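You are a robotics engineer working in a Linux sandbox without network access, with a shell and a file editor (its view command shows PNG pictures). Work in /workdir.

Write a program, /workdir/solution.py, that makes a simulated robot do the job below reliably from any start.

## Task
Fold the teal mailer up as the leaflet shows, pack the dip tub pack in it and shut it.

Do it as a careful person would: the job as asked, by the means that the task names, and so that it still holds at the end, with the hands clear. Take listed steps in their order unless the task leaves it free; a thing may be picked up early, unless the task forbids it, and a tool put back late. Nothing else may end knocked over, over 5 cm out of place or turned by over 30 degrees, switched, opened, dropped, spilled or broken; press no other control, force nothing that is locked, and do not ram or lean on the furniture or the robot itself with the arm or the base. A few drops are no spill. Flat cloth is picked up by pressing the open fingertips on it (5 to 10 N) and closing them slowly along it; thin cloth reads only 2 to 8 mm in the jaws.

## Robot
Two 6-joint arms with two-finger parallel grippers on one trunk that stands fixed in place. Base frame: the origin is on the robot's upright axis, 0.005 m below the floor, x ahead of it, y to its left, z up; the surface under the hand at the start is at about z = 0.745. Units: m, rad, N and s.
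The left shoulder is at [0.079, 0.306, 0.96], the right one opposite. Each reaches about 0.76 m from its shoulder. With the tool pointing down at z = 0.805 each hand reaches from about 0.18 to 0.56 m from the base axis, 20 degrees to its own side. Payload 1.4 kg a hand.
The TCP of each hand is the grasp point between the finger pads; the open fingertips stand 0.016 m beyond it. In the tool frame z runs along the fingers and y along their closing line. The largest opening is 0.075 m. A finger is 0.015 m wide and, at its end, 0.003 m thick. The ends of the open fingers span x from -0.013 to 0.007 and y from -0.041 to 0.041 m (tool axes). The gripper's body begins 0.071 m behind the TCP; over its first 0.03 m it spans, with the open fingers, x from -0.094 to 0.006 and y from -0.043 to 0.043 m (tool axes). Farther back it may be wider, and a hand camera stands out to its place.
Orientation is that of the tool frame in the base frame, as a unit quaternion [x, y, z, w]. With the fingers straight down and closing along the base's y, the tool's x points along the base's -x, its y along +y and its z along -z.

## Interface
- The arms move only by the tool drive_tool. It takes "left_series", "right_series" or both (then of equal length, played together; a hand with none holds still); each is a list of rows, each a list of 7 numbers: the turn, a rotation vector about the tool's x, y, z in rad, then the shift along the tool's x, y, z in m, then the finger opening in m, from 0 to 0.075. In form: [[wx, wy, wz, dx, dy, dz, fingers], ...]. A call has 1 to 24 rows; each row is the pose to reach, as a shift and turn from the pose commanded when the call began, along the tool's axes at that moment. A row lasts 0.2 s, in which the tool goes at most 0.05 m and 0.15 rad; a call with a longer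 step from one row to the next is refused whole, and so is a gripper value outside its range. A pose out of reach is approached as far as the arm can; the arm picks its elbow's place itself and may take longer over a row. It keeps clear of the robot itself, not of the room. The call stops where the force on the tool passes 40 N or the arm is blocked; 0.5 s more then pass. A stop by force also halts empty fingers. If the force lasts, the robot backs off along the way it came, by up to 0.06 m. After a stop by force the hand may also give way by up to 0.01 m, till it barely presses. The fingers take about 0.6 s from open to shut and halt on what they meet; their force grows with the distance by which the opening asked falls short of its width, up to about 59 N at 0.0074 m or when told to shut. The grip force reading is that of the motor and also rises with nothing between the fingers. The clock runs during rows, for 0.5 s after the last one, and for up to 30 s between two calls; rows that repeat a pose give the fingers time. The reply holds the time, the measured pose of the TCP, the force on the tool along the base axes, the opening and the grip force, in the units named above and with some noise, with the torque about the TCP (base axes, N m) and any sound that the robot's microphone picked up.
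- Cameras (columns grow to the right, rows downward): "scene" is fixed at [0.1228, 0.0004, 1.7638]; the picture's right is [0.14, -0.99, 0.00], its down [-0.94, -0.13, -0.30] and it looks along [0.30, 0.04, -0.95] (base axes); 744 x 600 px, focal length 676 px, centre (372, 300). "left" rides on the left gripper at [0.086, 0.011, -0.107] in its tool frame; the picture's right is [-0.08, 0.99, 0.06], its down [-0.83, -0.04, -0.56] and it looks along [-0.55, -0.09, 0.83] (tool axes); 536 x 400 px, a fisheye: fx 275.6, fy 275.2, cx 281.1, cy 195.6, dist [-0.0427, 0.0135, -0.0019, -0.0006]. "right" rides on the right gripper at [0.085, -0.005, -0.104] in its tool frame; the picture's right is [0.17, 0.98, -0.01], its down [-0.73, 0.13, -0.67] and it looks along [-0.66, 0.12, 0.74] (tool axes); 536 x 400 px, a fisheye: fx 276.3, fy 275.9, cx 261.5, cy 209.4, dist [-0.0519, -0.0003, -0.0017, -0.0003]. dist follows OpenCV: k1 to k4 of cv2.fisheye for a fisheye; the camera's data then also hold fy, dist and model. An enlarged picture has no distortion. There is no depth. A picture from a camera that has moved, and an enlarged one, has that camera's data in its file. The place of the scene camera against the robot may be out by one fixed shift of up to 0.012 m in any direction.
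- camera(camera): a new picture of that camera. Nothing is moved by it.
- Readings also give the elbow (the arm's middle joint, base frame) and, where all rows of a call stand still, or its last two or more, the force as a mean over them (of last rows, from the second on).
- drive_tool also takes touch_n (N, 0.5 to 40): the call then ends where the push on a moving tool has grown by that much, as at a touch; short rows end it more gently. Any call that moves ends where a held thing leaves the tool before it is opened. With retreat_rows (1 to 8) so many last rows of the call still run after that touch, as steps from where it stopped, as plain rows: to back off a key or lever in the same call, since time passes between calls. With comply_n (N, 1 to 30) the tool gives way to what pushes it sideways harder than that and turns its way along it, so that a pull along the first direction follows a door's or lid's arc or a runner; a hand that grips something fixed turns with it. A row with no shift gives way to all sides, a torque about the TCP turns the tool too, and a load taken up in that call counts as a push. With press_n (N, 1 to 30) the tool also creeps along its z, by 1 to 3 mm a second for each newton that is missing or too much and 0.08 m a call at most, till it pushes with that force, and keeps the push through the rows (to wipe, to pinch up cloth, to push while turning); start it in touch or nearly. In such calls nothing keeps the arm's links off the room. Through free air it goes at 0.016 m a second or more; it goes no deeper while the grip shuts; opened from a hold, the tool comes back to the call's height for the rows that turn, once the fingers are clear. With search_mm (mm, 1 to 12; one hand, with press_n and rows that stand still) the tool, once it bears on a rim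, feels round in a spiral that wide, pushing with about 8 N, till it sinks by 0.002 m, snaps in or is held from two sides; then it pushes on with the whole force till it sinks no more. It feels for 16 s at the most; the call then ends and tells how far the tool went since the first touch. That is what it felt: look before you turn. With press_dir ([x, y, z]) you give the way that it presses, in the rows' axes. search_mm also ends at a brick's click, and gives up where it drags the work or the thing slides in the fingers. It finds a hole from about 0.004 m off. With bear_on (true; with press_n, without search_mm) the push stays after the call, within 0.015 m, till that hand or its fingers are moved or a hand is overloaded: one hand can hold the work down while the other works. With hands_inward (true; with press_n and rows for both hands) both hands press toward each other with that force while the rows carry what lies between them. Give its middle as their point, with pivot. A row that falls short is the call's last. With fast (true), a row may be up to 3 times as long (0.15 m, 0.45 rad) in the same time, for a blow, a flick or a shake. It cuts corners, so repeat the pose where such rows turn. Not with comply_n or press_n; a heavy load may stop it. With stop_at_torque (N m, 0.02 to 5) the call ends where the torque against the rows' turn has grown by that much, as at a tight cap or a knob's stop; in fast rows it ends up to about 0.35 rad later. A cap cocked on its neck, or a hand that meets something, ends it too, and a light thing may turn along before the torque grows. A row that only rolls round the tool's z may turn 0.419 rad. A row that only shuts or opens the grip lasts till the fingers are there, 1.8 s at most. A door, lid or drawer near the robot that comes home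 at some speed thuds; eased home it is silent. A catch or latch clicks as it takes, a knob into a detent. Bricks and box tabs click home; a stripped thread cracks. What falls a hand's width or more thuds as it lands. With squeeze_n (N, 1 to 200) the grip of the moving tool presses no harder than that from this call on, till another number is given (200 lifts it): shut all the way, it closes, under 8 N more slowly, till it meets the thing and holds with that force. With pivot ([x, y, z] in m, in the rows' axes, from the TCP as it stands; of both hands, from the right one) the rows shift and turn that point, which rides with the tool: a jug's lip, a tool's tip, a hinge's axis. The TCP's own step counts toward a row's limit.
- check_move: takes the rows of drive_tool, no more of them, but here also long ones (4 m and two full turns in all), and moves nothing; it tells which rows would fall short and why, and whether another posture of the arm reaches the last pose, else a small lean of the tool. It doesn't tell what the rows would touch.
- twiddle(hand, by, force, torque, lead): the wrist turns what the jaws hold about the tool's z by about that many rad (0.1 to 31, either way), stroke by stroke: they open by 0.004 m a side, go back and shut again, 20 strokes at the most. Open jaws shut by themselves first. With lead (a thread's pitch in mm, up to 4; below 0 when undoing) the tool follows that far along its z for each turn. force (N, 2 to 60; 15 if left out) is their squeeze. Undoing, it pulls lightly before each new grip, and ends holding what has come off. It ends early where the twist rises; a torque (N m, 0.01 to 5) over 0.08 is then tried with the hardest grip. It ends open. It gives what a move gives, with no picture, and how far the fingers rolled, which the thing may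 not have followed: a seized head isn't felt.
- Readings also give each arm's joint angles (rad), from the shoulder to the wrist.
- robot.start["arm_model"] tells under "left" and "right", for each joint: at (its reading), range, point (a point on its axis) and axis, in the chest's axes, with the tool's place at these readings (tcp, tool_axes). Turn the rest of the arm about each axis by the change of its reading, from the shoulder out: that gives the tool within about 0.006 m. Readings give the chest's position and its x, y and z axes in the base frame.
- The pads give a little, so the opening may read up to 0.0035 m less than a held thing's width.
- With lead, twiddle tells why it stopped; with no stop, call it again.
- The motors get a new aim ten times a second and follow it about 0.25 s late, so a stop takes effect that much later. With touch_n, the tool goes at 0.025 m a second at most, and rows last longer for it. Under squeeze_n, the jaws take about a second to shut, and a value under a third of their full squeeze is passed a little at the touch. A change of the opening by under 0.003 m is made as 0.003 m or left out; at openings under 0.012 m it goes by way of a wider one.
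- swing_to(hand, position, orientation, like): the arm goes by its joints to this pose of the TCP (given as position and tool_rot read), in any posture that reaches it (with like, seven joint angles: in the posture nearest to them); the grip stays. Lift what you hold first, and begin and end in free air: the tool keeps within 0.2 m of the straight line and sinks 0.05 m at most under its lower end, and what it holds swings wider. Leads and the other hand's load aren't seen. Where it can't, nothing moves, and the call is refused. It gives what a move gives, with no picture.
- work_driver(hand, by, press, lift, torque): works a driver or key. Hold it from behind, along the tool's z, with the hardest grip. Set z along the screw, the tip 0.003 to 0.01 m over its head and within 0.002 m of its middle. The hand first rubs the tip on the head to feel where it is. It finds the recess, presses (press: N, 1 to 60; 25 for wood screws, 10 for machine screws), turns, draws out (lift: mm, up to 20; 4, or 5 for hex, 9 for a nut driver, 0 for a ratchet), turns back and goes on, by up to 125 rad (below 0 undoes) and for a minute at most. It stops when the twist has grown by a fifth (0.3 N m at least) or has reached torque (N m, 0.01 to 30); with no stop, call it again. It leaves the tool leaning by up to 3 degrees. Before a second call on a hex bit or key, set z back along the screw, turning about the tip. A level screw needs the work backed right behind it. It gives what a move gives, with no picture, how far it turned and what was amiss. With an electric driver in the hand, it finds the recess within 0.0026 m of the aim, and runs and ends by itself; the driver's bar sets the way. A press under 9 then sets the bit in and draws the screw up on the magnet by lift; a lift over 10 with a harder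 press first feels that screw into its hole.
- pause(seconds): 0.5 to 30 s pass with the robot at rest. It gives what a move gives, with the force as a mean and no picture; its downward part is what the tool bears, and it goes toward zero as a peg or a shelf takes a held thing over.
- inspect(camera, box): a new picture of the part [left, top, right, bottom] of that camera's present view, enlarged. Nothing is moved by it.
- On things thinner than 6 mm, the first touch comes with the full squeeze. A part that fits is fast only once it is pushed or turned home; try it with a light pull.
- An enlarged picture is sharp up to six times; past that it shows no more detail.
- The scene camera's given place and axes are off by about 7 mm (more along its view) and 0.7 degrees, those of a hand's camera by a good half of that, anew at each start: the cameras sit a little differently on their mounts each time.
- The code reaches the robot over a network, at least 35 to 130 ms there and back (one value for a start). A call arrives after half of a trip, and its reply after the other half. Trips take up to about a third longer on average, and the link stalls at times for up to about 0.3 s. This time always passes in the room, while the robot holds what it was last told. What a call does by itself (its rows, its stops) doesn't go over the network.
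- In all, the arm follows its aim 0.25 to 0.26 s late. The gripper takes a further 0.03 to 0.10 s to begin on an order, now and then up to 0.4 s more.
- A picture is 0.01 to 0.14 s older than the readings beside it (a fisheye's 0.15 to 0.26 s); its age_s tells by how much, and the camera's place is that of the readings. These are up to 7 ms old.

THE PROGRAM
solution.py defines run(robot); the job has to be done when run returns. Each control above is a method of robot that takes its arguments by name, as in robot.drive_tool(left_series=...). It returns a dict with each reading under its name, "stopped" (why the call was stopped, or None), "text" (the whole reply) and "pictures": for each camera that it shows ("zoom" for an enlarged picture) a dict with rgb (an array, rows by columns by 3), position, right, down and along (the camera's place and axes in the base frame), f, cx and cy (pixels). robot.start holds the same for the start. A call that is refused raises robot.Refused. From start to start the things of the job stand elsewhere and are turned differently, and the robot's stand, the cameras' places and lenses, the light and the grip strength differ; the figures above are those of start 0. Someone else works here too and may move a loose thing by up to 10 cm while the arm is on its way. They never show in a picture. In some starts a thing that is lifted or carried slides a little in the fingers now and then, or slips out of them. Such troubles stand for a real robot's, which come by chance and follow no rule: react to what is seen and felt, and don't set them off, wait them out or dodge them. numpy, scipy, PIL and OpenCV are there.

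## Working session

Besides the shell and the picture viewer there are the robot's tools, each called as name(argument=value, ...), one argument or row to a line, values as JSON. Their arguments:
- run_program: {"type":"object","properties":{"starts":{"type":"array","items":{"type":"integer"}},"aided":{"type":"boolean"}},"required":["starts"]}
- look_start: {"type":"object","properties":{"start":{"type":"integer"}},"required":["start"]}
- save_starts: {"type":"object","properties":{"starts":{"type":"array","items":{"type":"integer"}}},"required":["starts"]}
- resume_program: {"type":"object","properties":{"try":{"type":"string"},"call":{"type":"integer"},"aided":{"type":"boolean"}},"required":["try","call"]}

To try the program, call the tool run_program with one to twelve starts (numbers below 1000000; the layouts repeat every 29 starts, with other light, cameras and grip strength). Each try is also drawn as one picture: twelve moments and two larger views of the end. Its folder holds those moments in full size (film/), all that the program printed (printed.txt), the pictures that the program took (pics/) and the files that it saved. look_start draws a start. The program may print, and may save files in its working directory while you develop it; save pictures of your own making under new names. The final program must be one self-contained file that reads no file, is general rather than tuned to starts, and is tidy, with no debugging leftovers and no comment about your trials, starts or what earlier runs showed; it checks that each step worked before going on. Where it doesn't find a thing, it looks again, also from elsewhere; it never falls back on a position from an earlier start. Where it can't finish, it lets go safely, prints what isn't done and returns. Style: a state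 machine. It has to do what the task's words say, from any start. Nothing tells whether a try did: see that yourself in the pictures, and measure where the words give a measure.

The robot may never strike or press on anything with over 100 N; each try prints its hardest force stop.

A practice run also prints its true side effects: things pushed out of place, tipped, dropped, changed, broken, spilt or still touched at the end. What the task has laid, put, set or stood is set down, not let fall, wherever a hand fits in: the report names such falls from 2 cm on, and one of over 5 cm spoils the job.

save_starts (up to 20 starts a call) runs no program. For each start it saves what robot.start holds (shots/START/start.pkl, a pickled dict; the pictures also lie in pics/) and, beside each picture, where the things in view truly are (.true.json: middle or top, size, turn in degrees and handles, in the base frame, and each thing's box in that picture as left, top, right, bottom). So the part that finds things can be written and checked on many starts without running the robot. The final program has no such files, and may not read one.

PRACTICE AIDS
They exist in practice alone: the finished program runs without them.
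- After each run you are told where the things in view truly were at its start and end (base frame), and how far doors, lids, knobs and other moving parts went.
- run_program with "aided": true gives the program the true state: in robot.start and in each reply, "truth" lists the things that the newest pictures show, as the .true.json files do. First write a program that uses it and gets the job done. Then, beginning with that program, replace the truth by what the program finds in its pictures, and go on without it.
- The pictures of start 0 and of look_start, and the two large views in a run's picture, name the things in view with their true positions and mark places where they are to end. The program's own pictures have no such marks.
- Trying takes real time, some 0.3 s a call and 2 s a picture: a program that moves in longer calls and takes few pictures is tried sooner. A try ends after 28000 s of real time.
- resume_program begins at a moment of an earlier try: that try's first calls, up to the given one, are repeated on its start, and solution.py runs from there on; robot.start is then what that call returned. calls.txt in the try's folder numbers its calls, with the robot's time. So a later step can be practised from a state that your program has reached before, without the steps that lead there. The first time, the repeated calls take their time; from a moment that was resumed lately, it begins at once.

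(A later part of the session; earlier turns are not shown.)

run_program(
  starts=[12,20,3,21,6,2,5,7],
  aided=true,
)

```text
start 12: the program ran to its end; ended at 926 s after 732 calls; force stops 0; side effects: none; picture: runs/089_start12/film.png
truly, at the start (base frame, m): teal mailer middle [0.465, 0.18, 0.742], turned -93.0 degrees; dip tub pack middle [0.579, -0.075, 0.76], turned 39.0 degrees; teal mailer inside top [0.469, 0.18, 0.743], turned -93.0 degrees; teal mailer left front ear middle [0.39, 0.299, 0.742], turned to -0.0 degrees (shut 90.0, open 0.0); teal mailer front wall middle [0.383, 0.184, 0.742], turned to 0.0 degrees (shut 90.0, open 0.0); teal mailer left outer wall middle [0.471, 0.302, 0.742], turned to -0.0 degrees (shut 90.0, open 0.0); teal mailer left wall top middle [0.472, 0.332, 0.742], turned to 0.0 degrees (shut 90.0, open 0.0); teal mailer right front ear middle [0.378, 0.069, 0.742], turned to -0.0 degrees (shut 90.0, open 0.0); teal mailer left inner wall middle [0.474, 0.362, 0.742], turned to 0.0 degrees (shut 90.0, open 0.0); teal mailer right outer wall middle [0.459, 0.058, 0.742], turned to -0.0 degrees (shut 90.0, open 0.0); teal mailer left back ear middle [0.551, 0.291, 0.742], turned to 0.0 degrees (shut 90.0, open 0.0); teal mailer back wall middle [0.547, 0.176, 0.742], turned to -0.0 degrees (shut 90.0, open 0.0); teal mailer right wall top middle [0.457, 0.028, 0.742], turned to 0.0 degrees (shut 90.0, open 0.0); teal mailer right inner wall middle [0.455, -0.002, 0.742], turned to 0.0 degrees (shut 90.0, open 0.0); teal mailer right back ear middle [0.539, 0.061, 0.742], turned to 0.0 degrees (shut 90.0, open 0.0); teal mailer left lid wing middle [0.632, 0.274, 0.742], turned to 0.0 degrees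 (shut 90.0, open 0.0)
truly, at the end (base frame, m): teal mailer middle [0.419, -0.003, 0.742], turned -90.0 degrees; teal mailer inside top [0.423, -0.003, 0.743], turned -90.0 degrees
truly, parts that move: teal mailer left front ear turns from 90 (shut) to 0 (open) degrees: -0 at the start, -0 to 165.9 on the way, 89.5 at the end; teal mailer front wall turns from 90 (shut) to 0 (open) degrees: 0 at the start, -5.1 to 109 on the way, 89.2 at the end; teal mailer left outer wall turns from 90 (shut) to 0 (open) degrees: -0 at the start, -0.2 to 90.7 on the way, 89.6 at the end; teal mailer left wall top turns from 90 (shut) to 0 (open) degrees: 0 at the start, 0 to 99.3 on the way, 79.6 at the end; teal mailer right front ear turns from 90 (shut) to 0 (open) degrees: -0 at the start, -0 to 164.9 on the way, 89.5 at the end; teal mailer left inner wall turns from 90 (shut) to 0 (open) degrees: 0 at the start, 0 to 111.5 on the way, 99.5 at the end; teal mailer right outer wall turns from 90 (shut) to 0 (open) degrees: -0 at the start, -0 to 90.5 on the way, 89.6 at the end; teal mailer left back ear turns from 90 (shut) to 0 (open) degrees: 0 at the start, 0 to 159.4 on the way, 89.5 at the end
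The mailer is folded, packed and shut.

start 20: the program ran to its end; ended at 935 s after 716 calls; force stops 0; side effects: none; picture: runs/089_start20/film.png
truly, at the start (base frame, m): teal mailer middle [0.47, 0.197, 0.739], turned -97.0 degrees; dip tub pack middle [0.666, -0.025, 0.758], turned 73.0 degrees; teal mailer inside top [0.474, 0.197, 0.741], turned -97.0 degrees; teal mailer front wall middle [0.386, 0.207, 0.739], turned to 0.0 degrees (shut 90.0, open 0.0); teal mailer left front ear middle [0.401, 0.323, 0.739], turned to -0.0 degrees (shut 90.0, open 0.0); teal mailer right front ear middle [0.374, 0.092, 0.739], turned to -0.0 degrees (shut 90.0, open 0.0); teal mailer left outer wall middle [0.485, 0.321, 0.739], turned to -0.0 degrees (shut 90.0, open 0.0); teal mailer left wall top middle [0.488, 0.353, 0.739], turned to 0.0 degrees (shut 90.0, open 0.0); teal mailer right outer wall middle [0.456, 0.074, 0.739], turned to -0.0 degrees (shut 90.0, open 0.0); teal mailer left inner wall middle [0.492, 0.384, 0.739], turned to 0.0 degrees (shut 90.0, open 0.0); teal mailer right wall top middle [0.452, 0.042, 0.739], turned to 0.0 degrees (shut 90.0, open 0.0); teal mailer back wall middle [0.555, 0.187, 0.739], turned to -0.0 degrees (shut 90.0, open 0.0); teal mailer left back ear middle [0.567, 0.303, 0.739], turned to 0.0 degrees (shut 90.0, open 0.0); teal mailer right inner wall middle [0.448, 0.01, 0.739], turned to 0.0 degrees (shut 90.0, open 0.0); teal mailer right back ear middle [0.54, 0.072, 0.739], turned to 0.0 degrees (shut 90.0, open 0.0); teal mailer lid middle [0.637, 0.178, 0.739], turned to -0.0 degrees (shut 90.0, open 0.0)
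truly, at the end (base frame, m): teal mailer middle [0.443, -0.008, 0.739], turned -92.0 degrees; dip tub pack middle [0.448, -0.006, 0.761], turned 87.0 degrees; teal mailer inside top [0.447, -0.008, 0.741], turned -92.0 degrees; teal mailer right wall top middle [0.44, -0.1, 0.798], turned to 80.7 degrees (shut 90.0, open 0.0); teal mailer right lid wing middle [0.474, -0.091, 0.852], turned to 94.6 degrees (shut 90.0, open 0.0); teal mailer right front ear middle [0.409, -0.099, 0.767], turned to 89.5 degrees (shut 90.0, open 0.0); teal mailer right outer wall middle [0.44, -0.103, 0.769], turned to 89.6 degrees (shut 90.0, open 0.0); teal mailer left wall top middle [0.445, 0.084, 0.798], turned to 79.7 degrees (shut 90.0, open 0.0); teal mailer right inner wall middle [0.44, -0.096, 0.77], turned to 98.5 degrees (shut 90.0, open 0.0); teal mailer left front ear middle [0.414, 0.085, 0.767], turned to 89.5 degrees (shut 90.0, open 0.0); teal mailer left lid wing middle [0.479, 0.073, 0.852], turned to 96.6 degrees (shut 90.0, open 0.0); teal mailer left outer wall middle [0.446, 0.087, 0.769], turned to 89.6 degrees (shut 90.0, open 0.0); teal mailer left inner wall middle [0.445, 0.08, 0.77], turned to 99.5 degrees (shut 90.0, open 0.0)
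truly, parts that move: teal mailer front wall turns from 90 (shut) to 0 (open) degrees: 0 at the start, -5.5 to 109 on the way, 90 at the end; teal mailer left front ear turns from 90 (shut) to 0 (open) degrees: -0 at the start, -0 to 163.8 on the way, 89.5 at the end; teal mailer right front ear turns from 90 (shut) to 0 (open) degrees: -0 at the start, -0 to 165 on the way, 89.5 at the end; teal mailer left outer wall turns from 90 (shut) to 0 (open) degrees: -0 at the start, -0.2 to 90.6 on the way, 89.6 at the end; teal mailer left wall top turns from 90 (shut) to 0 (open) degrees: 0 at the start, 0 to 99.1 on the way, 79.7 at the end; teal mailer right outer wall turns from 90 (shut) to 0 (open) degrees: -0 at the start, -0 to 90.5 on the way, 89.6 at the end; teal mailer left inner wall turns from 90 (shut) to 0 (open) degrees: 0 at the start, 0 to 110 on the way, 99.5 at the end; teal mailer right wall top turns from 90 (shut) to 0 (open) degrees: 0 at the start, 0 to 99.4 on the way, 80.7 at the end
shut_lid: the lid does not swing down
take_stock: the mailer does not look as expected
take_stock: the mailer does not look as expected
HALT failed take_stock

start 3: the program ran to its end; ended at 1035 s after 832 calls; force stops 0; side effects: tub mailer back is still touched; tub mailer flap is still touched; picture: runs/089_start3/film.png
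truly, at the start (base frame, m): teal mailer middle [0.477, 0.074, 0.737], turned -62.0 degrees; dip tub pack middle [0.674, -0.263, 0.756], turned -84.0 degrees; teal mailer inside top [0.481, 0.076, 0.739], turned -62.0 degrees; teal mailer left front ear middle [0.342, 0.14, 0.737], turned to -0.0 degrees (shut 90.0, open 0.0); teal mailer left wall top middle [0.397, 0.223, 0.737], turned to 0.0 degrees (shut 90.0, open 0.0); teal mailer left outer wall middle [0.414, 0.192, 0.737], turned to -0.0 degrees (shut 90.0, open 0.0); teal mailer left inner wall middle [0.38, 0.254, 0.737], turned to 0.0 degrees (shut 90.0, open 0.0); teal mailer front wall middle [0.399, 0.032, 0.737], turned to 0.0 degrees (shut 90.0, open 0.0); teal mailer left back ear middle [0.496, 0.224, 0.737], turned to 0.0 degrees (shut 90.0, open 0.0); teal mailer back wall middle [0.556, 0.117, 0.737], turned to -0.0 degrees (shut 90.0, open 0.0); teal mailer right front ear middle [0.458, -0.075, 0.737], turned to -0.0 degrees (shut 90.0, open 0.0); teal mailer left lid wing middle [0.58, 0.259, 0.737], turned to 0.0 degrees (shut 90.0, open 0.0); teal mailer right outer wall middle [0.541, -0.043, 0.737], turned to -0.0 degrees (shut 90.0, open 0.0); teal mailer lid middle [0.633, 0.159, 0.737], turned to -0.0 degrees (shut 90.0, open 0.0); teal mailer right wall top middle [0.558, -0.074, 0.737], turned to 0.0 degrees (shut 90.0, open 0.0); teal mailer right back ear middle [0.613, 0.009, 0.737], turned to 0.0 degrees (shut 90.0, open 0.0)
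truly, at the end (base frame, m): teal mailer middle [0.411, 0.06, 0.737], turned -63.0 degrees; dip tub pack middle [0.425, 0.059, 0.759], turned 114.0 degrees; teal mailer tuck flap middle [0.353, 0.03, 0.812], turned to 72.1 degrees (shut 90.0, open 0.0); teal mailer back wall middle [0.461, 0.086, 0.77], turned to 90.1 degrees (shut 90.0, open 0.0); teal mailer lid middle [0.414, 0.062, 0.819], turned to 72.6 degrees (shut 90.0, open 0.0); teal mailer front wall middle [0.36, 0.034, 0.77], turned to 90.6 degrees (shut 90.0, open 0.0); teal mailer left inner wall middle [0.367, 0.143, 0.771], turned to 98.2 degrees (shut 90.0, open 0.0); teal mailer left lid wing middle [0.367, 0.135, 0.796], turned to 96.5 degrees (shut 90.0, open 0.0); teal mailer left outer wall middle [0.364, 0.15, 0.77], turned to 89.6 degrees (shut 90.0, open 0.0); teal mailer left wall top middle [0.366, 0.147, 0.803], turned to 81.1 degrees (shut 90.0, open 0.0); teal mailer right lid wing middle [0.447, -0.018, 0.796], turned to 97.5 degrees (shut 90.0, open 0.0); teal mailer right wall top middle [0.456, -0.026, 0.803], turned to 80.4 degrees (shut 90.0, open 0.0); teal mailer right front ear middle [0.428, -0.041, 0.768], turned to 89.5 degrees (shut 90.0, open 0.0); teal mailer right inner wall middle [0.454, -0.023, 0.771], turned to 98.8 degrees (shut 90.0, open 0.0); teal mailer right outer wall middle [0.457, -0.029, 0.77], turned to 89.6 degrees (shut 90.0, open 0.0); mailer leaflet middle [0.864, 0.129, 0.868], turned -92.0 degrees
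truly, parts that move: teal mailer left front ear turns from 90 (shut) to 0 (open) degrees: -0 at the start, -0 to 163.7 on the way, 89.5 at the end; teal mailer left wall top turns from 90 (shut) to 0 (open) degrees: 0 at the start, 0 to 99.3 on the way, 81.1 at the end; teal mailer left outer wall turns from 90 (shut) to 0 (open) degrees: -0 at the start, -0.3 to 90.5 on the way, 89.6 at the end; teal mailer left inner wall turns from 90 (shut) to 0 (open) degrees: 0 at the start, 0 to 111.8 on the way, 98.2 at the end; teal mailer front wall turns from 90 (shut) to 0 (open) degrees: 0 at the start, -5.9 to 108.5 on the way, 90.6 at the end; teal mailer left back ear turns from 90 (shut) to 0 (open) degrees: 0 at the start, -0.1 to 160.7 on the way, 89.5 at the end; teal mailer back wall turns from 90 (shut) to 0 (open) degrees: -0 at the start, -0 to 134.7 on the way, 90.1 at the end; teal mailer right front ear turns from 90 (shut) to 0 (open) degrees: -0 at the start, -0 to 164.3 on the way, 89.5 at the end
shut_lid: the mailer does not look as expected
shut_lid: the lid does not swing down
shut_lid: the lid does not swing down
HALT failed shut_lid

start 21: the program ran to its end; ended at 972 s after 753 calls; force stops 0; side effects: tub mailer flap is still touched; picture: runs/089_start21/film.png
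truly, at the start (base frame, m): teal mailer middle [0.449, 0.167, 0.739], turned -114.0 degrees; dip tub pack middle [0.448, -0.139, 0.757], turned -4.0 degrees; teal mailer inside top [0.453, 0.165, 0.74], turned -114.0 degrees; teal mailer left front ear middle [0.415, 0.31, 0.739], turned to -0.0 degrees (shut 90.0, open 0.0); teal mailer front wall middle [0.366, 0.203, 0.739], turned to 0.0 degrees (shut 90.0, open 0.0); teal mailer left outer wall middle [0.499, 0.282, 0.739], turned to -0.0 degrees (shut 90.0, open 0.0); teal mailer left wall top middle [0.513, 0.313, 0.739], turned to 0.0 degrees (shut 90.0, open 0.0); teal mailer left inner wall middle [0.526, 0.344, 0.739], turned to 0.0 degrees (shut 90.0, open 0.0); teal mailer right front ear middle [0.32, 0.094, 0.739], turned to -0.0 degrees (shut 90.0, open 0.0); teal mailer left back ear middle [0.577, 0.239, 0.739], turned to 0.0 degrees (shut 90.0, open 0.0); teal mailer back wall middle [0.532, 0.13, 0.739], turned to -0.0 degrees (shut 90.0, open 0.0); teal mailer right outer wall middle [0.398, 0.051, 0.739], turned to -0.0 degrees (shut 90.0, open 0.0); teal mailer right wall top middle [0.385, 0.02, 0.739], turned to 0.0 degrees (shut 90.0, open 0.0); teal mailer right back ear middle [0.483, 0.023, 0.739], turned to 0.0 degrees (shut 90.0, open 0.0); teal mailer right inner wall middle [0.371, -0.01, 0.739], turned to 0.0 degrees (shut 90.0, open 0.0); teal mailer left lid wing middle [0.656, 0.192, 0.739], turned to 0.0 degrees (shut 90.0, open 0.0)
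truly, at the end (base frame, m): teal mailer middle [0.422, -0.055, 0.74], turned -105.0 degrees; dip tub pack middle [0.43, -0.049, 0.762], turned 76.0 degrees; teal mailer inside top [0.427, -0.057, 0.742], turned -105.0 degrees; teal mailer tuck flap middle [0.458, -0.065, 0.921], turned to 79.6 degrees (shut 90.0, open 0.0); teal mailer back wall middle [0.481, -0.072, 0.769], turned to 89.9 degrees (shut 90.0, open 0.0); teal mailer lid middle [0.483, -0.072, 0.858], turned to 0.2 degrees (shut 90.0, open 0.0); teal mailer right inner wall middle [0.399, -0.141, 0.772], turned to 98.4 degrees (shut 90.0, open 0.0); teal mailer right outer wall middle [0.398, -0.147, 0.771], turned to 89.6 degrees (shut 90.0, open 0.0); teal mailer right wall top middle [0.399, -0.144, 0.802], turned to 80.9 degrees (shut 90.0, open 0.0); teal mailer right lid wing middle [0.439, -0.144, 0.859], turned to 96.1 degrees (shut 90.0, open 0.0); teal mailer left lid wing middle [0.483, 0.013, 0.859], turned to 94.6 degrees (shut 90.0, open 0.0); teal mailer right front ear middle [0.366, -0.135, 0.77], turned to 89.5 degrees (shut 90.0, open 0.0); teal mailer left back ear middle [0.48, 0.024, 0.768], turned to 89.5 degrees (shut 90.0, open 0.0); teal mailer front wall middle [0.365, -0.04, 0.772], turned to 89.5 degrees (shut 90.0, open 0.0); teal mailer left inner wall middle [0.447, 0.029, 0.772], turned to 98.8 degrees (shut 90.0, open 0.0); teal mailer left outer wall middle [0.448, 0.036, 0.771], turned to 89.6 degrees (shut 90.0, open 0.0)
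truly, parts that move: teal mailer left front ear turns from 90 (shut) to 0 (open) degrees: -0 at the start, -0 to 165.1 on the way, 89.5 at the end; teal mailer front wall turns from 90 (shut) to 0 (open) degrees: 0 at the start, -3.7 to 109.5 on the way, 89.5 at the end; teal mailer left outer wall turns from 90 (shut) to 0 (open) degrees: -0 at the start, -0.3 to 90.6 on the way, 89.6 at the end; teal mailer left wall top turns from 90 (shut) to 0 (open) degrees: 0 at the start, 0 to 99.1 on the way, 80.5 at the end; teal mailer left inner wall turns from 90 (shut) to 0 (open) degrees: 0 at the start, 0 to 107.6 on the way, 98.8 at the end; teal mailer right front ear turns from 90 (shut) to 0 (open) degrees: -0 at the start, -0 to 163.4 on the way, 89.5 at the end; teal mailer left back ear turns from 90 (shut) to 0 (open) degrees: 0 at the start, -0.1 to 160.8 on the way, 89.5 at the end; teal mailer back wall turns from 90 (shut) to 0 (open) degrees: -0 at the start, -0 to 135.3 on the way, 89.9 at the end
shut_lid: the mailer does not look as expected
shut_lid: the lid does not swing down
shut_lid: the lid does not swing down
HALT failed shut_lid

start 6: the program ran to its end; ended at 1011 s after 808 calls; force stops 0; side effects: tub mailer flap is still touched; picture: runs/089_start6/film.png
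truly, at the start (base frame, m): teal mailer middle [0.303, 0.027, 0.744], turned -128.0 degrees; dip tub pack middle [0.323, -0.253, 0.762], turned 135.0 degrees; teal mailer inside top [0.306, 0.024, 0.745], turned -128.0 degrees; teal mailer front wall middle [0.238, 0.077, 0.744], turned to 0.0 degrees (shut 90.0, open 0.0); teal mailer left front ear middle [0.309, 0.166, 0.744], turned to -0.0 degrees (shut 90.0, open 0.0); teal mailer right front ear middle [0.169, -0.013, 0.744], turned to -0.0 degrees (shut 90.0, open 0.0); teal mailer left outer wall middle [0.376, 0.121, 0.744], turned to -0.0 degrees (shut 90.0, open 0.0); teal mailer right outer wall middle [0.23, -0.068, 0.744], turned to -0.0 degrees (shut 90.0, open 0.0); teal mailer back wall middle [0.368, -0.024, 0.744], turned to -0.0 degrees (shut 90.0, open 0.0); teal mailer left wall top middle [0.395, 0.145, 0.744], turned to 0.0 degrees (shut 90.0, open 0.0); teal mailer right wall top middle [0.211, -0.091, 0.744], turned to 0.0 degrees (shut 90.0, open 0.0); teal mailer left back ear middle [0.437, 0.067, 0.744], turned to 0.0 degrees (shut 90.0, open 0.0); teal mailer left inner wall middle [0.413, 0.169, 0.744], turned to 0.0 degrees (shut 90.0, open 0.0); teal mailer right back ear middle [0.298, -0.113, 0.744], turned to 0.0 degrees (shut 90.0, open 0.0); teal mailer right inner wall middle [0.193, -0.115, 0.744], turned to 0.0 degrees (shut 90.0, open 0.0); teal mailer lid middle [0.432, -0.073, 0.744], turned to -0.0 degrees (shut 90.0, open 0.0)
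truly, at the end (base frame, m): teal mailer middle [0.37, 0.013, 0.744], turned -92.0 degrees; dip tub pack middle [0.389, 0.004, 0.765], turned -92.0 degrees; teal mailer left lid wing middle [0.38, 0.092, 0.829], turned to 94.6 degrees (shut 90.0, open 0.0); teal mailer left wall top middle [0.374, 0.102, 0.798], turned to 80.0 degrees (shut 90.0, open 0.0); teal mailer right lid wing middle [0.374, -0.067, 0.829], turned to 97.1 degrees (shut 90.0, open 0.0); teal mailer right wall top middle [0.367, -0.077, 0.798], turned to 81.0 degrees (shut 90.0, open 0.0); teal mailer left outer wall middle [0.374, 0.106, 0.771], turned to 89.6 degrees (shut 90.0, open 0.0); teal mailer right outer wall middle [0.367, -0.08, 0.771], turned to 89.5 degrees (shut 90.0, open 0.0); teal mailer left inner wall middle [0.374, 0.099, 0.772], turned to 99.1 degrees (shut 90.0, open 0.0); teal mailer right front ear middle [0.335, -0.076, 0.769], turned to 89.5 degrees (shut 90.0, open 0.0); teal mailer right inner wall middle [0.367, -0.073, 0.772], turned to 98.1 degrees (shut 90.0, open 0.0); teal mailer tuck flap middle [0.338, 0.014, 0.877], turned to 69.5 degrees (shut 90.0, open 0.0); teal mailer lid middle [0.392, 0.012, 0.841], turned to 36.0 degrees (shut 90.0, open 0.0); teal mailer front wall middle [0.315, 0.015, 0.77], turned to 89.9 degrees (shut 90.0, open 0.0); teal mailer back wall middle [0.425, 0.011, 0.771], turned to 91.0 degrees (shut 90.0, open 0.0); mailer leaflet middle [0.697, -0.021, 0.875], turned -97.0 degrees
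truly, parts that move: teal mailer front wall turns from 90 (shut) to 0 (open) degrees: 0 at the start, -0.9 to 109.9 on the way, 89.9 at the end; teal mailer left front ear turns from 90 (shut) to 0 (open) degrees: -0 at the start, -0 to 166.3 on the way, 89.5 at the end; teal mailer right front ear turns from 90 (shut) to 0 (open) degrees: -0 at the start, -0 to 164.4 on the way, 89.5 at the end; teal mailer left outer wall turns from 90 (shut) to 0 (open) degrees: -0 at the start, -0 to 90.6 on the way, 89.6 at the end; teal mailer right outer wall turns from 90 (shut) to 0 (open) degrees: -0 at the start, -0 to 90.5 on the way, 89.5 at the end; teal mailer back wall turns from 90 (shut) to 0 (open) degrees: -0 at the start, -0 to 135.1 on the way, 91 at the end; teal mailer left wall top turns from 90 (shut) to 0 (open) degrees: 0 at the start, 0 to 99 on the way, 80 at the end; teal mailer right wall top turns from 90 (shut) to 0 (open) degrees: 0 at the start, 0 to 99.4 on the way, 81 at the end
fold_wing: the left wing stands across the jaws
shut_lid: the flap does not go in
shut_lid: the robot is in its own way
HALT failed shut_lid

start 2: the program ran to its end; ended at 1000 s after 807 calls; force stops 0; side effects: tub mailer flap is still touched; picture: runs/089_start2/film.png
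truly, at the start (base frame, m): teal mailer middle [0.432, 0.155, 0.737], turned -77.0 degrees; dip tub pack middle [0.464, -0.153, 0.755], turned -166.0 degrees; teal mailer inside top [0.436, 0.156, 0.738], turned -77.0 degrees; teal mailer left front ear middle [0.323, 0.258, 0.737], turned to -0.0 degrees (shut 90.0, open 0.0); teal mailer front wall middle [0.351, 0.136, 0.737], turned to 0.0 degrees (shut 90.0, open 0.0); teal mailer left outer wall middle [0.402, 0.282, 0.737], turned to -0.0 degrees (shut 90.0, open 0.0); teal mailer left wall top middle [0.395, 0.312, 0.737], turned to 0.0 degrees (shut 90.0, open 0.0); teal mailer left inner wall middle [0.388, 0.34, 0.737], turned to 0.0 degrees (shut 90.0, open 0.0); teal mailer left back ear middle [0.483, 0.295, 0.737], turned to 0.0 degrees (shut 90.0, open 0.0); teal mailer back wall middle [0.513, 0.174, 0.737], turned to -0.0 degrees (shut 90.0, open 0.0); teal mailer right front ear middle [0.38, 0.015, 0.737], turned to -0.0 degrees (shut 90.0, open 0.0); teal mailer right outer wall middle [0.462, 0.028, 0.737], turned to -0.0 degrees (shut 90.0, open 0.0); teal mailer right wall top middle [0.468, -0.001, 0.737], turned to 0.0 degrees (shut 90.0, open 0.0); teal mailer right back ear middle [0.54, 0.053, 0.737], turned to 0.0 degrees (shut 90.0, open 0.0); teal mailer left lid wing middle [0.567, 0.302, 0.737], turned to 0.0 degrees (shut 90.0, open 0.0); teal mailer lid middle [0.593, 0.193, 0.737], turned to -0.0 degrees (shut 90.0, open 0.0)
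truly, at the end (base frame, m): teal mailer middle [0.41, 0.0, 0.737], turned -94.0 degrees; dip tub pack middle [0.417, -0.003, 0.758], turned -92.0 degrees; teal mailer inside top [0.414, 0.0, 0.738], turned -94.0 degrees; teal mailer tuck flap middle [0.433, -0.002, 0.897], turned to 90.2 degrees (shut 90.0, open 0.0); teal mailer back wall middle [0.466, -0.004, 0.764], turned to 90.2 degrees (shut 90.0, open 0.0); teal mailer lid middle [0.461, -0.003, 0.845], turned to 5.3 degrees (shut 90.0, open 0.0); teal mailer right inner wall middle [0.404, -0.096, 0.765], turned to 98.6 degrees (shut 90.0, open 0.0); teal mailer right lid wing middle [0.436, -0.092, 0.844], turned to 96.2 degrees (shut 90.0, open 0.0); teal mailer right outer wall middle [0.403, -0.104, 0.764], turned to 89.6 degrees (shut 90.0, open 0.0); teal mailer right wall top middle [0.404, -0.1, 0.791], turned to 80.5 degrees (shut 90.0, open 0.0); teal mailer left lid wing middle [0.448, 0.088, 0.844], turned to 96.3 degrees (shut 90.0, open 0.0); teal mailer right front ear middle [0.372, -0.098, 0.762], turned to 89.5 degrees (shut 90.0, open 0.0); teal mailer left back ear middle [0.448, 0.098, 0.762], turned to 89.5 degrees (shut 90.0, open 0.0); teal mailer front wall middle [0.353, 0.003, 0.763], turned to 90.0 degrees (shut 90.0, open 0.0); teal mailer left inner wall middle [0.416, 0.096, 0.765], turned to 98.2 degrees (shut 90.0, open 0.0); teal mailer left wall top middle [0.416, 0.1, 0.791], turned to 80.9 degrees (shut 90.0, open 0.0)
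truly, parts that move: teal mailer left front ear turns from 90 (shut) to 0 (open) degrees: -0 at the start, -0 to 166.6 on the way, 89.5 at the end; teal mailer front wall turns from 90 (shut) to 0 (open) degrees: 0 at the start, -4 to 108.6 on the way, 90 at the end; teal mailer left outer wall turns from 90 (shut) to 0 (open) degrees: -0 at the start, -0.2 to 90.7 on the way, 89.5 at the end; teal mailer left wall top turns from 90 (shut) to 0 (open) degrees: 0 at the start, 0 to 99 on the way, 80.9 at the end; teal mailer left inner wall turns from 90 (shut) to 0 (open) degrees: 0 at the start, 0 to 112.7 on the way, 98.2 at the end; teal mailer left back ear turns from 90 (shut) to 0 (open) degrees: 0 at the start, 0 to 162.7 on the way, 89.5 at the end; teal mailer back wall turns from 90 (shut) to 0 (open) degrees: -0 at the start, -0 to 133.3 on the way, 90.2 at the end; teal mailer right front ear turns from 90 (shut) to 0 (open) degrees: -0 at the start, -0 to 164.9 on the way, 89.5 at the end
fold_wing: the left wing stands across the jaws
fold_wing: the left wing stands across the jaws
shut_lid: the lid does not swing down
HALT failed shut_lid

start 5: the program ran to its end; ended at 962 s after 716 calls; force stops 0; side effects: none; picture: runs/089_start5/film.png
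truly, at the start (base frame, m): teal mailer middle [0.4, 0.217, 0.751], turned -83.0 degrees; dip tub pack middle [0.483, -0.127, 0.77], turned 15.0 degrees; teal mailer inside top [0.404, 0.217, 0.753], turned -83.0 degrees; teal mailer front wall middle [0.316, 0.207, 0.751], turned to 0.0 degrees (shut 90.0, open 0.0); teal mailer left front ear middle [0.302, 0.328, 0.751], turned to -0.0 degrees (shut 90.0, open 0.0); teal mailer left outer wall middle [0.384, 0.346, 0.751], turned to -0.0 degrees (shut 90.0, open 0.0); teal mailer left wall top middle [0.381, 0.378, 0.751], turned to 0.0 degrees (shut 90.0, open 0.0); teal mailer right front ear middle [0.332, 0.086, 0.751], turned to -0.0 degrees (shut 90.0, open 0.0); teal mailer left inner wall middle [0.377, 0.409, 0.751], turned to 0.0 degrees (shut 90.0, open 0.0); teal mailer back wall middle [0.485, 0.227, 0.751], turned to -0.0 degrees (shut 90.0, open 0.0); teal mailer left back ear middle [0.469, 0.348, 0.751], turned to 0.0 degrees (shut 90.0, open 0.0); teal mailer right outer wall middle [0.416, 0.088, 0.751], turned to -0.0 degrees (shut 90.0, open 0.0); teal mailer right wall top middle [0.42, 0.056, 0.751], turned to 0.0 degrees (shut 90.0, open 0.0); teal mailer right back ear middle [0.498, 0.106, 0.751], turned to 0.0 degrees (shut 90.0, open 0.0); teal mailer right inner wall middle [0.424, 0.025, 0.751], turned to 0.0 degrees (shut 90.0, open 0.0); teal mailer lid middle [0.568, 0.237, 0.751], turned to -0.0 degrees (shut 90.0, open 0.0)
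truly, at the end (base frame, m): teal mailer middle [0.406, -0.006, 0.751], turned -90.0 degrees
truly, parts that move: teal mailer front wall turns from 90 (shut) to 0 (open) degrees: 0 at the start, -3.4 to 108.5 on the way, 89.1 at the end; teal mailer left front ear turns from 90 (shut) to 0 (open) degrees: -0 at the start, -0 to 166.1 on the way, 89.5 at the end; teal mailer left outer wall turns from 90 (shut) to 0 (open) degrees: -0 at the start, -0.7 to 90.6 on the way, 89.6 at the end; teal mailer left wall top turns from 90 (shut) to 0 (open) degrees: 0 at the start, 0 to 99 on the way, 81 at the end; teal mailer right front ear turns from 90 (shut) to 0 (open) degrees: -0 at the start, -0.1 to 164.7 on the way, 89.5 at the end; teal mailer left inner wall turns from 90 (shut) to 0 (open) degrees: 0 at the start, 0 to 111.2 on the way, 98.2 at the end; teal mailer back wall turns from 90 (shut) to 0 (open) degrees: -0 at the start, -0 to 135 on the way, 91.3 at the end; teal mailer left back ear turns from 90 (shut) to 0 (open) degrees: 0 at the start, -0.1 to 163.2 on the way, 89.5 at the end
The mailer is folded, packed and shut.

start 7: the program ran to its end; ended at 971 s after 752 calls; force stops 0; side effects: none; picture: runs/089_start7/film.png
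truly, at the start (base frame, m): teal mailer middle [0.432, 0.291, 0.742], turned -91.0 degrees; dip tub pack middle [0.461, -0.124, 0.76], turned -47.0 degrees; teal mailer inside top [0.436, 0.29, 0.743], turned -91.0 degrees; teal mailer front wall middle [0.347, 0.293, 0.742], turned to 0.0 degrees (shut 90.0, open 0.0); teal mailer right front ear middle [0.345, 0.171, 0.742], turned to -0.0 degrees (shut 90.0, open 0.0); teal mailer left front ear middle [0.351, 0.414, 0.742], turned to -0.0 degrees (shut 90.0, open 0.0); teal mailer right outer wall middle [0.429, 0.159, 0.742], turned to -0.0 degrees (shut 90.0, open 0.0); teal mailer left outer wall middle [0.435, 0.422, 0.742], turned to -0.0 degrees (shut 90.0, open 0.0); teal mailer right wall top middle [0.428, 0.126, 0.742], turned to 0.0 degrees (shut 90.0, open 0.0); teal mailer left wall top middle [0.436, 0.455, 0.742], turned to 0.0 degrees (shut 90.0, open 0.0); teal mailer back wall middle [0.517, 0.288, 0.742], turned to -0.0 degrees (shut 90.0, open 0.0); teal mailer right inner wall middle [0.427, 0.093, 0.742], turned to 0.0 degrees (shut 90.0, open 0.0); teal mailer left inner wall middle [0.437, 0.488, 0.742], turned to 0.0 degrees (shut 90.0, open 0.0); teal mailer right back ear middle [0.513, 0.167, 0.742], turned to 0.0 degrees (shut 90.0, open 0.0); teal mailer left back ear middle [0.519, 0.41, 0.742], turned to 0.0 degrees (shut 90.0, open 0.0); teal mailer lid middle [0.6, 0.286, 0.742], turned to -0.0 degrees (shut 90.0, open 0.0)
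truly, at the end (base frame, m): teal mailer middle [0.444, -0.006, 0.742], turned -93.0 degrees; teal mailer inside top [0.448, -0.007, 0.743], turned -93.0 degrees
truly, parts that move: teal mailer front wall turns from 90 (shut) to 0 (open) degrees: 0 at the start, -5.8 to 109.4 on the way, 89.1 at the end; teal mailer right front ear turns from 90 (shut) to 0 (open) degrees: -0 at the start, -0 to 164.4 on the way, 89.5 at the end; teal mailer left front ear turns from 90 (shut) to 0 (open) degrees: -0 at the start, -0 to 165.7 on the way, 89.5 at the end; teal mailer right outer wall turns from 90 (shut) to 0 (open) degrees: -0 at the start, -0 to 90.5 on the way, 89.6 at the end; teal mailer left outer wall turns from 90 (shut) to 0 (open) degrees: -0 at the start, -0.2 to 90.6 on the way, 89.6 at the end; teal mailer right wall top turns from 90 (shut) to 0 (open) degrees: 0 at the start, 0 to 99.5 on the way, 80.4 at the end; teal mailer left wall top turns from 90 (shut) to 0 (open) degrees: 0 at the start, 0 to 98.8 on the way, 80 at the end; teal mailer back wall turns from 90 (shut) to 0 (open) degrees: -0 at the start, -0 to 134.3 on the way, 91.2 at the end
The mailer is folded, packed and shut.
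```

```bash
cd /workdir; cat src/d_see.py
```

```text
FINGERTIP = vec(5.2, 39, -0.8)
SHAPE = 9 + len(PANELS)
PLAY = vec(2.5, 1.2, 1.5, 3, 2.5, 2.5) / 1000
USUAL_TILT = -0.012
ARM_ERRORS = ('base', 'joints', 'play')
ON_TABLE = (0.2, 0.2, 0.2)
SPREADS = {'size': (6, 5, 5), 'table': (10,), 'place': (20, 20, 3), 'lift': ON_TABLE,
           **{hinge: (0.3,) for hinge in PANELS[1:]},
           'scene': (14, 10, 11, 0.009, 0.012, 0.008),
           **{side: (0.4, 0.4, 0.4, 0.005, 0.005, 0.005) for side in SIDES},
           **{side + ' base': (12, 3.5, 3, 0.005, 0.007, 0.001) for side in SIDES},
           **{side + ' joints': (0.012, 0.009, 0.01, 0.035, 0.035, 0.035) for side in SIDES},
           **{side + ' play': PLAY for side in SIDES}}
INDEX = dict(zip(SPREADS, np.split(np.arange(sum(map(len, SPREADS.values()))),
                                   np.cumsum([len(spread) for spread in SPREADS.values()]))))
FINGER_BALLS = vec((0, 2, -6, 7), (-6, 3, -18, 12), (-15, 4, -34, 19), (-22, 8, -62, 28), (-65, 6, -68, 26))
HAND_BALLS = vec((-44, 0, -108, 60), (-44, 0, -165, 42), (88, 0, -124, 21), (58, 0, -135, 13), (30, 0, -145, 13))


def colours(rgb):
    """How teal each pixel is (teal is above zero), and which pixels are red."""
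    red, green, blue = cv2.split(cv2.GaussianBlur(np.float32(rgb), (0, 0), 0.7))
    return (green + blue - 2 * red) / (green + blue + 24) - 0.25, (red > 1.45 * green + 10) & (blue > 0.8 * green)


class View:
    """A picture, with the camera that took it and the arms as they stood."""

    def __init__(self, name, picture, arms, white):
        self.name, self.rgb, self.arms = name, picture['rgb'], arms
        self.postures = {side: (arm.q + arm.sag(arm.q), arm.gap) for side, arm in arms.items()}
        self.focal = vec(picture['f'], picture.get('fy', picture['f']))
        self.centre = vec(picture['cx'], picture['cy']) - 0.5
        self.fisheye = np.r_[1, picture['dist']][::-1] if picture.get('model') == 'fisheye' else None
        eye = vec(*picture['position']) * 1000
        axes = Rotation.from_matrix(np.column_stack([picture[k] for k in ('right', 'down', 'along')])).as_matrix()
        arm = arms.get(name)
        self.carrier = Frame(*arm.chain(arm.q, arm.displaced())[:2]) if arm else Frame(eye, np.eye(3))
        self.mount = Frame(self.carrier.local(eye), self.carrier.axes.T @ axes)
        self.teal, self.red = colours(self.rgb / white)

    def chain(self, side, values):
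        base, joints, play = (values[INDEX[name]] for name in parts(side, *ARM_ERRORS))
        return self.arms[side].chain(self.postures[side][0] + joints + play, self.arms[side].displaced(base))

    def camera(self, values):
        """Where the camera truly is."""
        error = values[INDEX[self.name]]
        carrier = Frame(*self.chain(self.name, values)[:2]) if self.name in self.arms else self.carrier
        R = carrier.axes @ exp_rot(error[3:])
        return Frame(carrier.origin + R @ (self.mount.origin + error[:3]), R @ self.mount.axes)

    def bulge(self, angle):
        return np.polyval(self.fisheye, np.minimum(angle, 1.4) ** 2)

    def pixels(self, points):
        """The pixels of points given in the camera's own axes."""
        if self.fisheye is None:
            return points[..., :2] / np.maximum(points[..., 2:], 1e-3) * self.focal + self.centre
        r = np.hypot(points[..., 0], points[..., 1]) + 1e-12
        angle = np.arctan2(r, points[..., 2])
        return points[..., :2] * (angle * self.bulge(angle) / r)[..., None] * self.focal + self.centre

    def on_table(self, values, mask, height):
        """The places (x, y) at that height over the table which the marked pixels show."""
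        camera, level = self.camera(values), values[INDEX['table']] + height
        flat = (np.argwhere(cv2.erode(np.uint8(mask), np.ones((3, 3))))[:, ::-1] - self.centre) / self.focal
        r = np.linalg.norm(flat, axis=1) + 1e-12
        angle = np.arctan(r)
        for _ in range(0 if self.fisheye is None else 12):
            angle = r / self.bulge(angle)
        rays = np.c_[flat * (np.sin(angle) / r)[:, None], np.cos(angle)] @ camera.axes.T
        places = camera.origin[:2] + rays[:, :2] * ((level - camera.origin[2]) / np.minimum(rays[:, 2:], -0.01))
        return places[np.all(np.abs(places - (600, 50)) < (450, 600), 1)]

    def sample(self, image, pixels):
        return cv2.remap(image, np.float32(pixels), None, cv2.INTER_LINEAR, borderMode=cv2.BORDER_REPLICATE)

    def balls(self, values):
        """Balls (x, y, z, radius) that cover both arms."""
        balls = []
        for side, (_, gap) in self.postures.items():
            tip, R, joints, _ = self.chain(side, values)
            finger = FINGER_BALLS + (0, gap / 2, 0, 0)
            hand = np.vstack([finger, finger * (1, -1, 1, 1), HAND_BALLS[:2 if side == self.name else None]])
            links = np.vstack([np.linspace(joints[i], joints[i + 1], count) for i, count in enumerate((2, 7, 7, 2, 2))])
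            balls += [np.c_[tip + hand[:, :3] @ R.T, hand[:, 3]], np.c_[links, np.full(len(links), 48)]]
        return np.vstack(balls)

    def sees(self, values, points):
        """Which points lie in the picture and are hidden neither by the arms nor by the robot's shelf."""
        camera, balls = self.camera(values), self.balls(values)
        local = camera.local(points)
        pixels, distance = self.pixels(local), np.linalg.norm(local, axis=1)
        centres = camera.local(balls[:, :3])
        along = local @ centres.T / distance[:, None]
        hidden = (dots(centres, centres) - along ** 2 < balls[:, 3] ** 2) & (along > 0) & (along < distance[:, None])
        rise = (880 - points[:, 2]) / max(camera.origin[2] - self.arms['left'].table, 1)
        shelf = (self.name == 'scene') & (points[:, 0] + rise * (camera.origin[0] - points[:, 0]) < 165)
        framed = np.all((pixels > 4) & (pixels < vec(*self.rgb.shape[1::-1]) - 5), 1) & (local[:, 2] > 0.6 * distance)
        return framed & ~hidden.any(1) & ~shelf

    def edges(self, values, mailer):
        """The numbers, points and ways outward of the mailer's edge samples that this picture should show."""
        points, across, shown = mailer.edges(self.camera(values).origin, self.focal[0])
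        numbers = np.flatnonzero(shown)[self.sees(values, points[shown])]
        return numbers, points[numbers], across[numbers]

    def misses(self, camera, points, across, reach):
        """How far outward of each point the nearest end of teal lies; infinite where there is none in reach."""
        if not len(points):
            return np.zeros(0)
        pixels = self.pixels(camera.local(points))
        way = self.pixels(camera.local(points + across)) - pixels
        steps = np.linspace(-1, 1, 61) * np.reshape(reach, (-1, 1))
        teal = self.sample(self.teal, pixels[:, None] + steps[..., None] * way[:, None])
        before, after = teal[:, :-1], teal[:, 1:]
        ends = steps[:, :-1] + np.diff(steps) * before / np.maximum(before - after, 1e-6)
        ends = np.where((before > 0) & (after <= 0), ends, np.inf)
        return ends[np.arange(len(ends)), np.abs(ends).argmin(1)]

    def fingertip(self, image, tip):
        """The pixel at which the dark finger ends that should end at tip (tool axes)."""
        pixel, root = self.pixels(self.mount.local(vec(tip, tip + (-4, 2 * np.sign(tip[1]), -12))))
        along = unit(pixel - root)
        s, t = np.mgrid[-45:30:0.25, -40:40:0.25]
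        grid = pixel + s[..., None] * along + t[..., None] * (-along[1], along[0])
        patch = self.sample(image, grid)
        dark = np.percentile(patch[:40], 10)
        level = dark + 0.35 * (np.percentile(patch[-100:], 20) - dark)
        for _ in range(2):
            labels = cv2.connectedComponents(np.uint8(patch < level))[1]
            finger = labels == np.bincount(labels[:40].ravel(), minlength=2)[1:].argmax() + 1
            end = finger & (s > s[finger].max() - 2.5)
            beside = (np.hypot(s - s[end].mean(), t - t[end].mean()) < 6) & ~finger
            level = dark + 0.45 * (np.median(patch[beside]) - dark)
        return grid[end].mean(0)


def white_of(rgb):
    """The colour cast of a picture of the mostly grey room."""
    pixels = rgb[::4, ::4].reshape(-1, 3).astype(float)
    pixels = pixels[(pixels.min(1) > 40) & (pixels.min(1) > 0.55 * pixels.max(1))]
    return np.median(pixels / pixels.mean(1, keepdims=True), 0)


def mount_shift(views):
    """How far a hand's camera sits from its given place, from where its pictures show the open fingertips."""
    view, tips = views[0], FINGERTIP * vec((1, 1, 1), (1, -1, 1))
    image = cv2.GaussianBlur(np.float32(np.percentile([v.rgb[..., 1] for v in views], 75, axis=0)), (0, 0), 0.6)
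    found = np.array([view.fingertip(image, tip) for tip in tips])
    return least_squares(lambda shift: (view.pixels(view.mount.local(tips - shift)) - found).ravel(), np.zeros(3)).x


class Belief:
    """A Gaussian estimate of the mailer's shape and of how far the cameras and the joints' readings are off."""

    def __init__(self):
        self.cov = np.diag(np.concatenate(list(SPREADS.values())) ** 2)
        self.values = np.zeros(len(self.cov))
        self.values[:7] = *USUAL_SIZE, USUAL_TABLE, 400, 0, -90
        self.values[[INDEX[side + ' base'][4] for side in SIDES]] = USUAL_TILT
        self.slop = dict.fromkeys(PANELS[1:], 0.3)

    def __getitem__(self, name):
        return self.values[INDEX[name]].squeeze()[()]

    def expect(self, name, value, spread):
        i = INDEX[name]
        self.values[i], self.cov[i], self.cov[:, i] = value, 0, 0
        self.loosen(name, spread)

    def loosen(self, name, spread):
        self.cov[INDEX[name], INDEX[name]] += np.square(spread)

    def fold(self, hinges, angles, slop):
        """Take these hinges to stand at these angles, and to move by about slop from one look to the next."""
        for hinge, angle in np.broadcast(hinges, angles):
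            self.values[INDEX[hinge]], self.slop[hinge] = angle, slop

    def put(self, floor, shift, turn):
        """Take the mailer's floor to lie in that frame, give or take so many millimetres and degrees."""
        x, y, z = floor.world([0, self['size'][1], 0]) - self['table'] * UP
        yaw, roll, pitch = Rotation.from_matrix(floor.axes).as_euler('ZYX', degrees=True)
        self.expect('place', (x, y, yaw), (shift, shift, turn))
        self.expect('lift', (z - 1.5, -pitch, -roll), np.where([z > 3, abs(pitch) > 1, z > 3], (shift, turn, turn), ON_TABLE))

    def slopes(self, view, values, moves, points, across):
        """How each value moves edge points outward in a picture; moves tells that for the mailer's own."""
        camera, slopes = view.camera(values), np.zeros((len(points), len(values)))
        slopes[:, :SHAPE] = np.einsum('kij,ij->ik', moves, across)
        levers = np.cross(points - camera.origin, across)
        for i in np.concatenate([INDEX.get(name, []) for name in (view.name, *parts(view.name, *ARM_ERRORS))]).astype(int):
            moved = view.camera(values + 1e-4 * np.eye(len(values))[i])
            turn = (moved.axes @ camera.axes.T)[(2, 0, 1), (1, 2, 0)]
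            slopes[:, i] = -(across @ (moved.origin - camera.origin) + levers @ turn) / 1e-4
        return slopes

    def fit(self, views):
        """The values and covariance that lay the mailer's edges on those of the pictures."""
        values, known = self.values, np.linalg.inv(self.cov)
        for doubt in (2.5, 2.5, 2, 1.5, 1, 0.7, 0.45, 0.3, 0.15, 0.07, 0, 0):
            mailer = Mailer(values)
            moves = np.array([Mailer(values[:SHAPE] + 0.01 * row).points - mailer.points for row in np.eye(SHAPE)]) * 100
            weight, pull = known, known @ (self.values - values)
            for view in views:
                camera, (numbers, points, across) = view.camera(values), view.edges(values, mailer)
                slopes = self.slopes(view, values, moves[:, numbers], points, across)
                pixel = np.linalg.norm(points - camera.origin, axis=1) / view.focal[0]
                reach = 2.5 + pixel + doubt * np.sqrt(dots(slopes @ self.cov, slopes))
                misses = np.minimum(view.misses(camera, points, across, reach), reach)
                trust = slopes.T * ((1 - (misses / reach) ** 2) / (0.3 * reach + pixel)) ** 2
                weight, pull = weight + trust @ slopes, pull + trust @ misses
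            values = values + np.linalg.solve(weight, pull)
        return values, np.linalg.inv(weight)

    def agreement(self, views, values, reach=2):
        """For each panel, how many of its edge samples the pictures should show and how many they do."""
        mailer, counts = Mailer(values), np.zeros((2, len(PANELS)))
        for view in views:
            numbers, points, across = view.edges(values, mailer)
            found = np.isfinite(view.misses(view.camera(values), points, across, reach))
            counts += [np.bincount(EDGE_PANEL[chosen], minlength=len(PANELS)) for chosen in (numbers, numbers[found])]
        return counts

    def score(self, views, values, reach):
        shown, found = self.agreement(views, values, reach).sum(1)
        return found - 0.6 * (shown - found)

    def scan(self, views, values, hinge):
        """How much better the pictures are met with this hinge at quite another angle, and that angle."""
        step = {'back': 2, 'lid': 2.5, 'outer': 3}.get(hinge.split()[-1], 5)
        trial, gains = values.copy(), []
        for angle in np.arange(-2 * step, 125, step):
            trial[INDEX[hinge]] = angle
            gains.append((self.score(views, trial, 4) - min(abs(angle - self[hinge]) / self.slop[hinge], 8), angle))
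        return max(gains)[0] - self.score(views, values, 4), max(gains)[1]

    def update(self, views):
        """Take in new pictures if they show the mailer, and tell whether they do."""
        for side in SIDES:
            self.expect(side + ' play', 0, PLAY)
        for hinge, slop in self.slop.items():
            self.expect(hinge, self[hinge], slop)
        guess = deepcopy(self)
        for _ in range(5):
            values, cov = guess.fit(views)
            shown, found = guess.agreement(views, values) @ CARRIES.T
            doubtful = [hinge for hinge, missed, met in zip(PANELS, shown - found, found)
                        if self.slop.get(hinge, 0) >= 1 and missed > max(3, 0.6 * met)]
            gain, angle, hinge = max([(*guess.scan(views, values, hinge), hinge) for hinge in doubtful], default=(0, 0, 0))
            if gain < 4:
                break
            guess.expect(hinge, angle, 3)
        if found[0] < 20 + 0.5 * shown[0]:
            return False
        self.values, self.cov = values, cov
        return True

    def support(self, views, hinges, angles):
        """How well the pictures can be met with these hinges at about these angles."""
        guess = deepcopy(self)
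        guess.fold(hinges, angles, 4)
        guess.update(views)
        return guess.score(views, guess.values, 2)

    def search(self, view):
        """Find the mailer anywhere on the table in a picture from above."""
        cell, camera, level = 4, view.camera(self.values), self['table']
        grid = np.mgrid[0:1000:cell, -600:700:cell].transpose(1, 2, 0)
        points = np.c_[grid.reshape(-1, 2), np.full(grid.size // 2, level)]
        teal = view.sample(view.teal, view.pixels(camera.local(points)).reshape(grid.shape))
        votes = np.float32(np.where(teal > 0, 1, -1) * view.sees(self.values, points).reshape(teal.shape))
        for turns in (np.arange(-180, 180, 4), np.arange(-6, 7)):
            tries = []
            for turn in turns:
                values = self.values.copy()
                values[INDEX['place'][2]] += turn
                shadow = np.zeros((151, 151), np.float32)
                for corners in Mailer(values).corners:
                    cast = corners + (corners - camera.origin) * (corners[:, 2:] - level) / (camera.origin - corners)[:, 2:]
                    cv2.fillPoly(shadow, [np.int32((cast[:, :2] - self['place'][:2])[:, ::-1] / cell + 75.5)], 1)
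                scores = cv2.filter2D(votes, -1, shadow, borderType=cv2.BORDER_CONSTANT)
                tries.append((scores.max(), *points[scores.argmax(), :2], values[INDEX['place'][2]]))
            self.expect('place', max(tries)[1:], (15, 15, 3))


class Eyes:
    """Takes pictures and keeps the belief, and with it the arms' calibration, up to date."""

    def __init__(self, robot, hands):
        self.robot, self.hands, self.belief = robot, hands, Belief()
        self.white = {name: white_of(picture['rgb']) for name, picture in robot.start['pictures'].items()}
        self.overview = View('scene', robot.start['pictures']['scene'], hands.arms, self.white['scene'])

    def view(self, name, box=None):
        reply = self.robot.inspect(camera=name, box=box) if box else self.robot.camera(camera=name)
        return View(name, reply['pictures']['zoom' if box else name], self.hands.arms, self.white[name])

    def hidden_by(self, side, posture):
        """How much of the work place an arm, in that posture, would hide from the scene camera."""
        view = copy(self.overview)
        view.postures = {side: (posture, 75)}
        return np.sum(~view.sees(self.belief.values, np.mgrid[240:640:40, -300:420:40, 750:751].reshape(3, -1).T))

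    def close_up(self):
        """The scene camera's picture of the mailer, enlarged."""
        values, view = self.belief.values, self.overview
        pixels = view.pixels(view.camera(values).local(Mailer(values).points))
        box = np.clip([pixels.min(0) - 30, pixels.max(0) + 30], 0, view.rgb.shape[1::-1])
        return self.view('scene', box.astype(int).ravel().tolist())

    def take_in(self, views):
        if not self.belief.update(views):
            raise Trouble('the mailer does not look as expected')
        for side, arm in self.hands.arms.items():
            base, joints, play = (self.belief[name] for name in parts(side, *ARM_ERRORS))
            arm.recalibrate(joints + play / 2, base, self.belief['table'])

    def look(self, shift=4, hinges=(), choices=()):
        """Measure the mailer, which may have shifted by some millimetres; choices are likely angles of the hinges."""
        self.belief.loosen('place', (shift, shift, shift / 3))
        views = [self.close_up(), *map(self.view, SIDES)]
        if choices:
            self.belief.fold(hinges, max(choices, key=partial(self.belief.support, views, hinges)), 4)
        self.take_in(views)

    def find(self, shapes=()):
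        """Find the mailer wherever it is; shapes are the ways (back wall's angle, pitch) in which it may lie."""
        self.overview = self.view('scene')
        guesses = [deepcopy(self.belief) for _ in shapes]
        for guess, (back, pitch) in zip(guesses, shapes):
            guess.fold('back', back, guess.slop['back'])
            guess.expect('lift', (0, pitch, 0), ON_TABLE + vec(0, pitch / 10, 0))
            guess.search(self.overview)
            guess.update([self.overview])
        if guesses:
            self.belief = max(guesses, key=lambda guess: guess.score([self.overview], guess.values, 3))
        self.belief.search(self.overview)
        self.take_in([self.close_up()])

    def calibrate(self, pairs):
        """Learn the errors of both arms from pairs of their pictures of the flat blank."""
        for views in zip(*pairs):
            self.belief.values[INDEX[views[0].name][:3]] = mount_shift(views)
        for pair in pairs:
            self.take_in(pair)

    def pack(self, view):
        """The place (x, y, yaw) of the pack, if the picture shows all its red lids."""
        red = view.on_table(self.belief.values, view.red, 37)
        for middle in red[::len(red) // 8 + 1]:
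            near = np.float32(red[np.linalg.norm(red - middle, axis=1) < 140])
            (x, y), sides, yaw = cv2.minAreaRect(near)
            if 112 < max(sides) < 145 and 32 < min(sides) < 56:
                return vec(x, y, yaw + 90 * np.argmax(sides))
        return None

    def leaflet(self):
        """The outline on the table of the teal that is not the mailer's: the leaflet's drawings."""
        values = self.belief.values
        teal = self.overview.on_table(values, self.overview.teal > 0, 30)[::7]
        blank = cv2.convexHull(np.float32(Mailer(values).points[:, :2]))
        others = [p for p in teal if p[0] > self.belief['place'][0] and cv2.pointPolygonTest(blank, p, True) < -25]
        return cv2.convexHull(np.float32(others + [(2000, 0)]))
```

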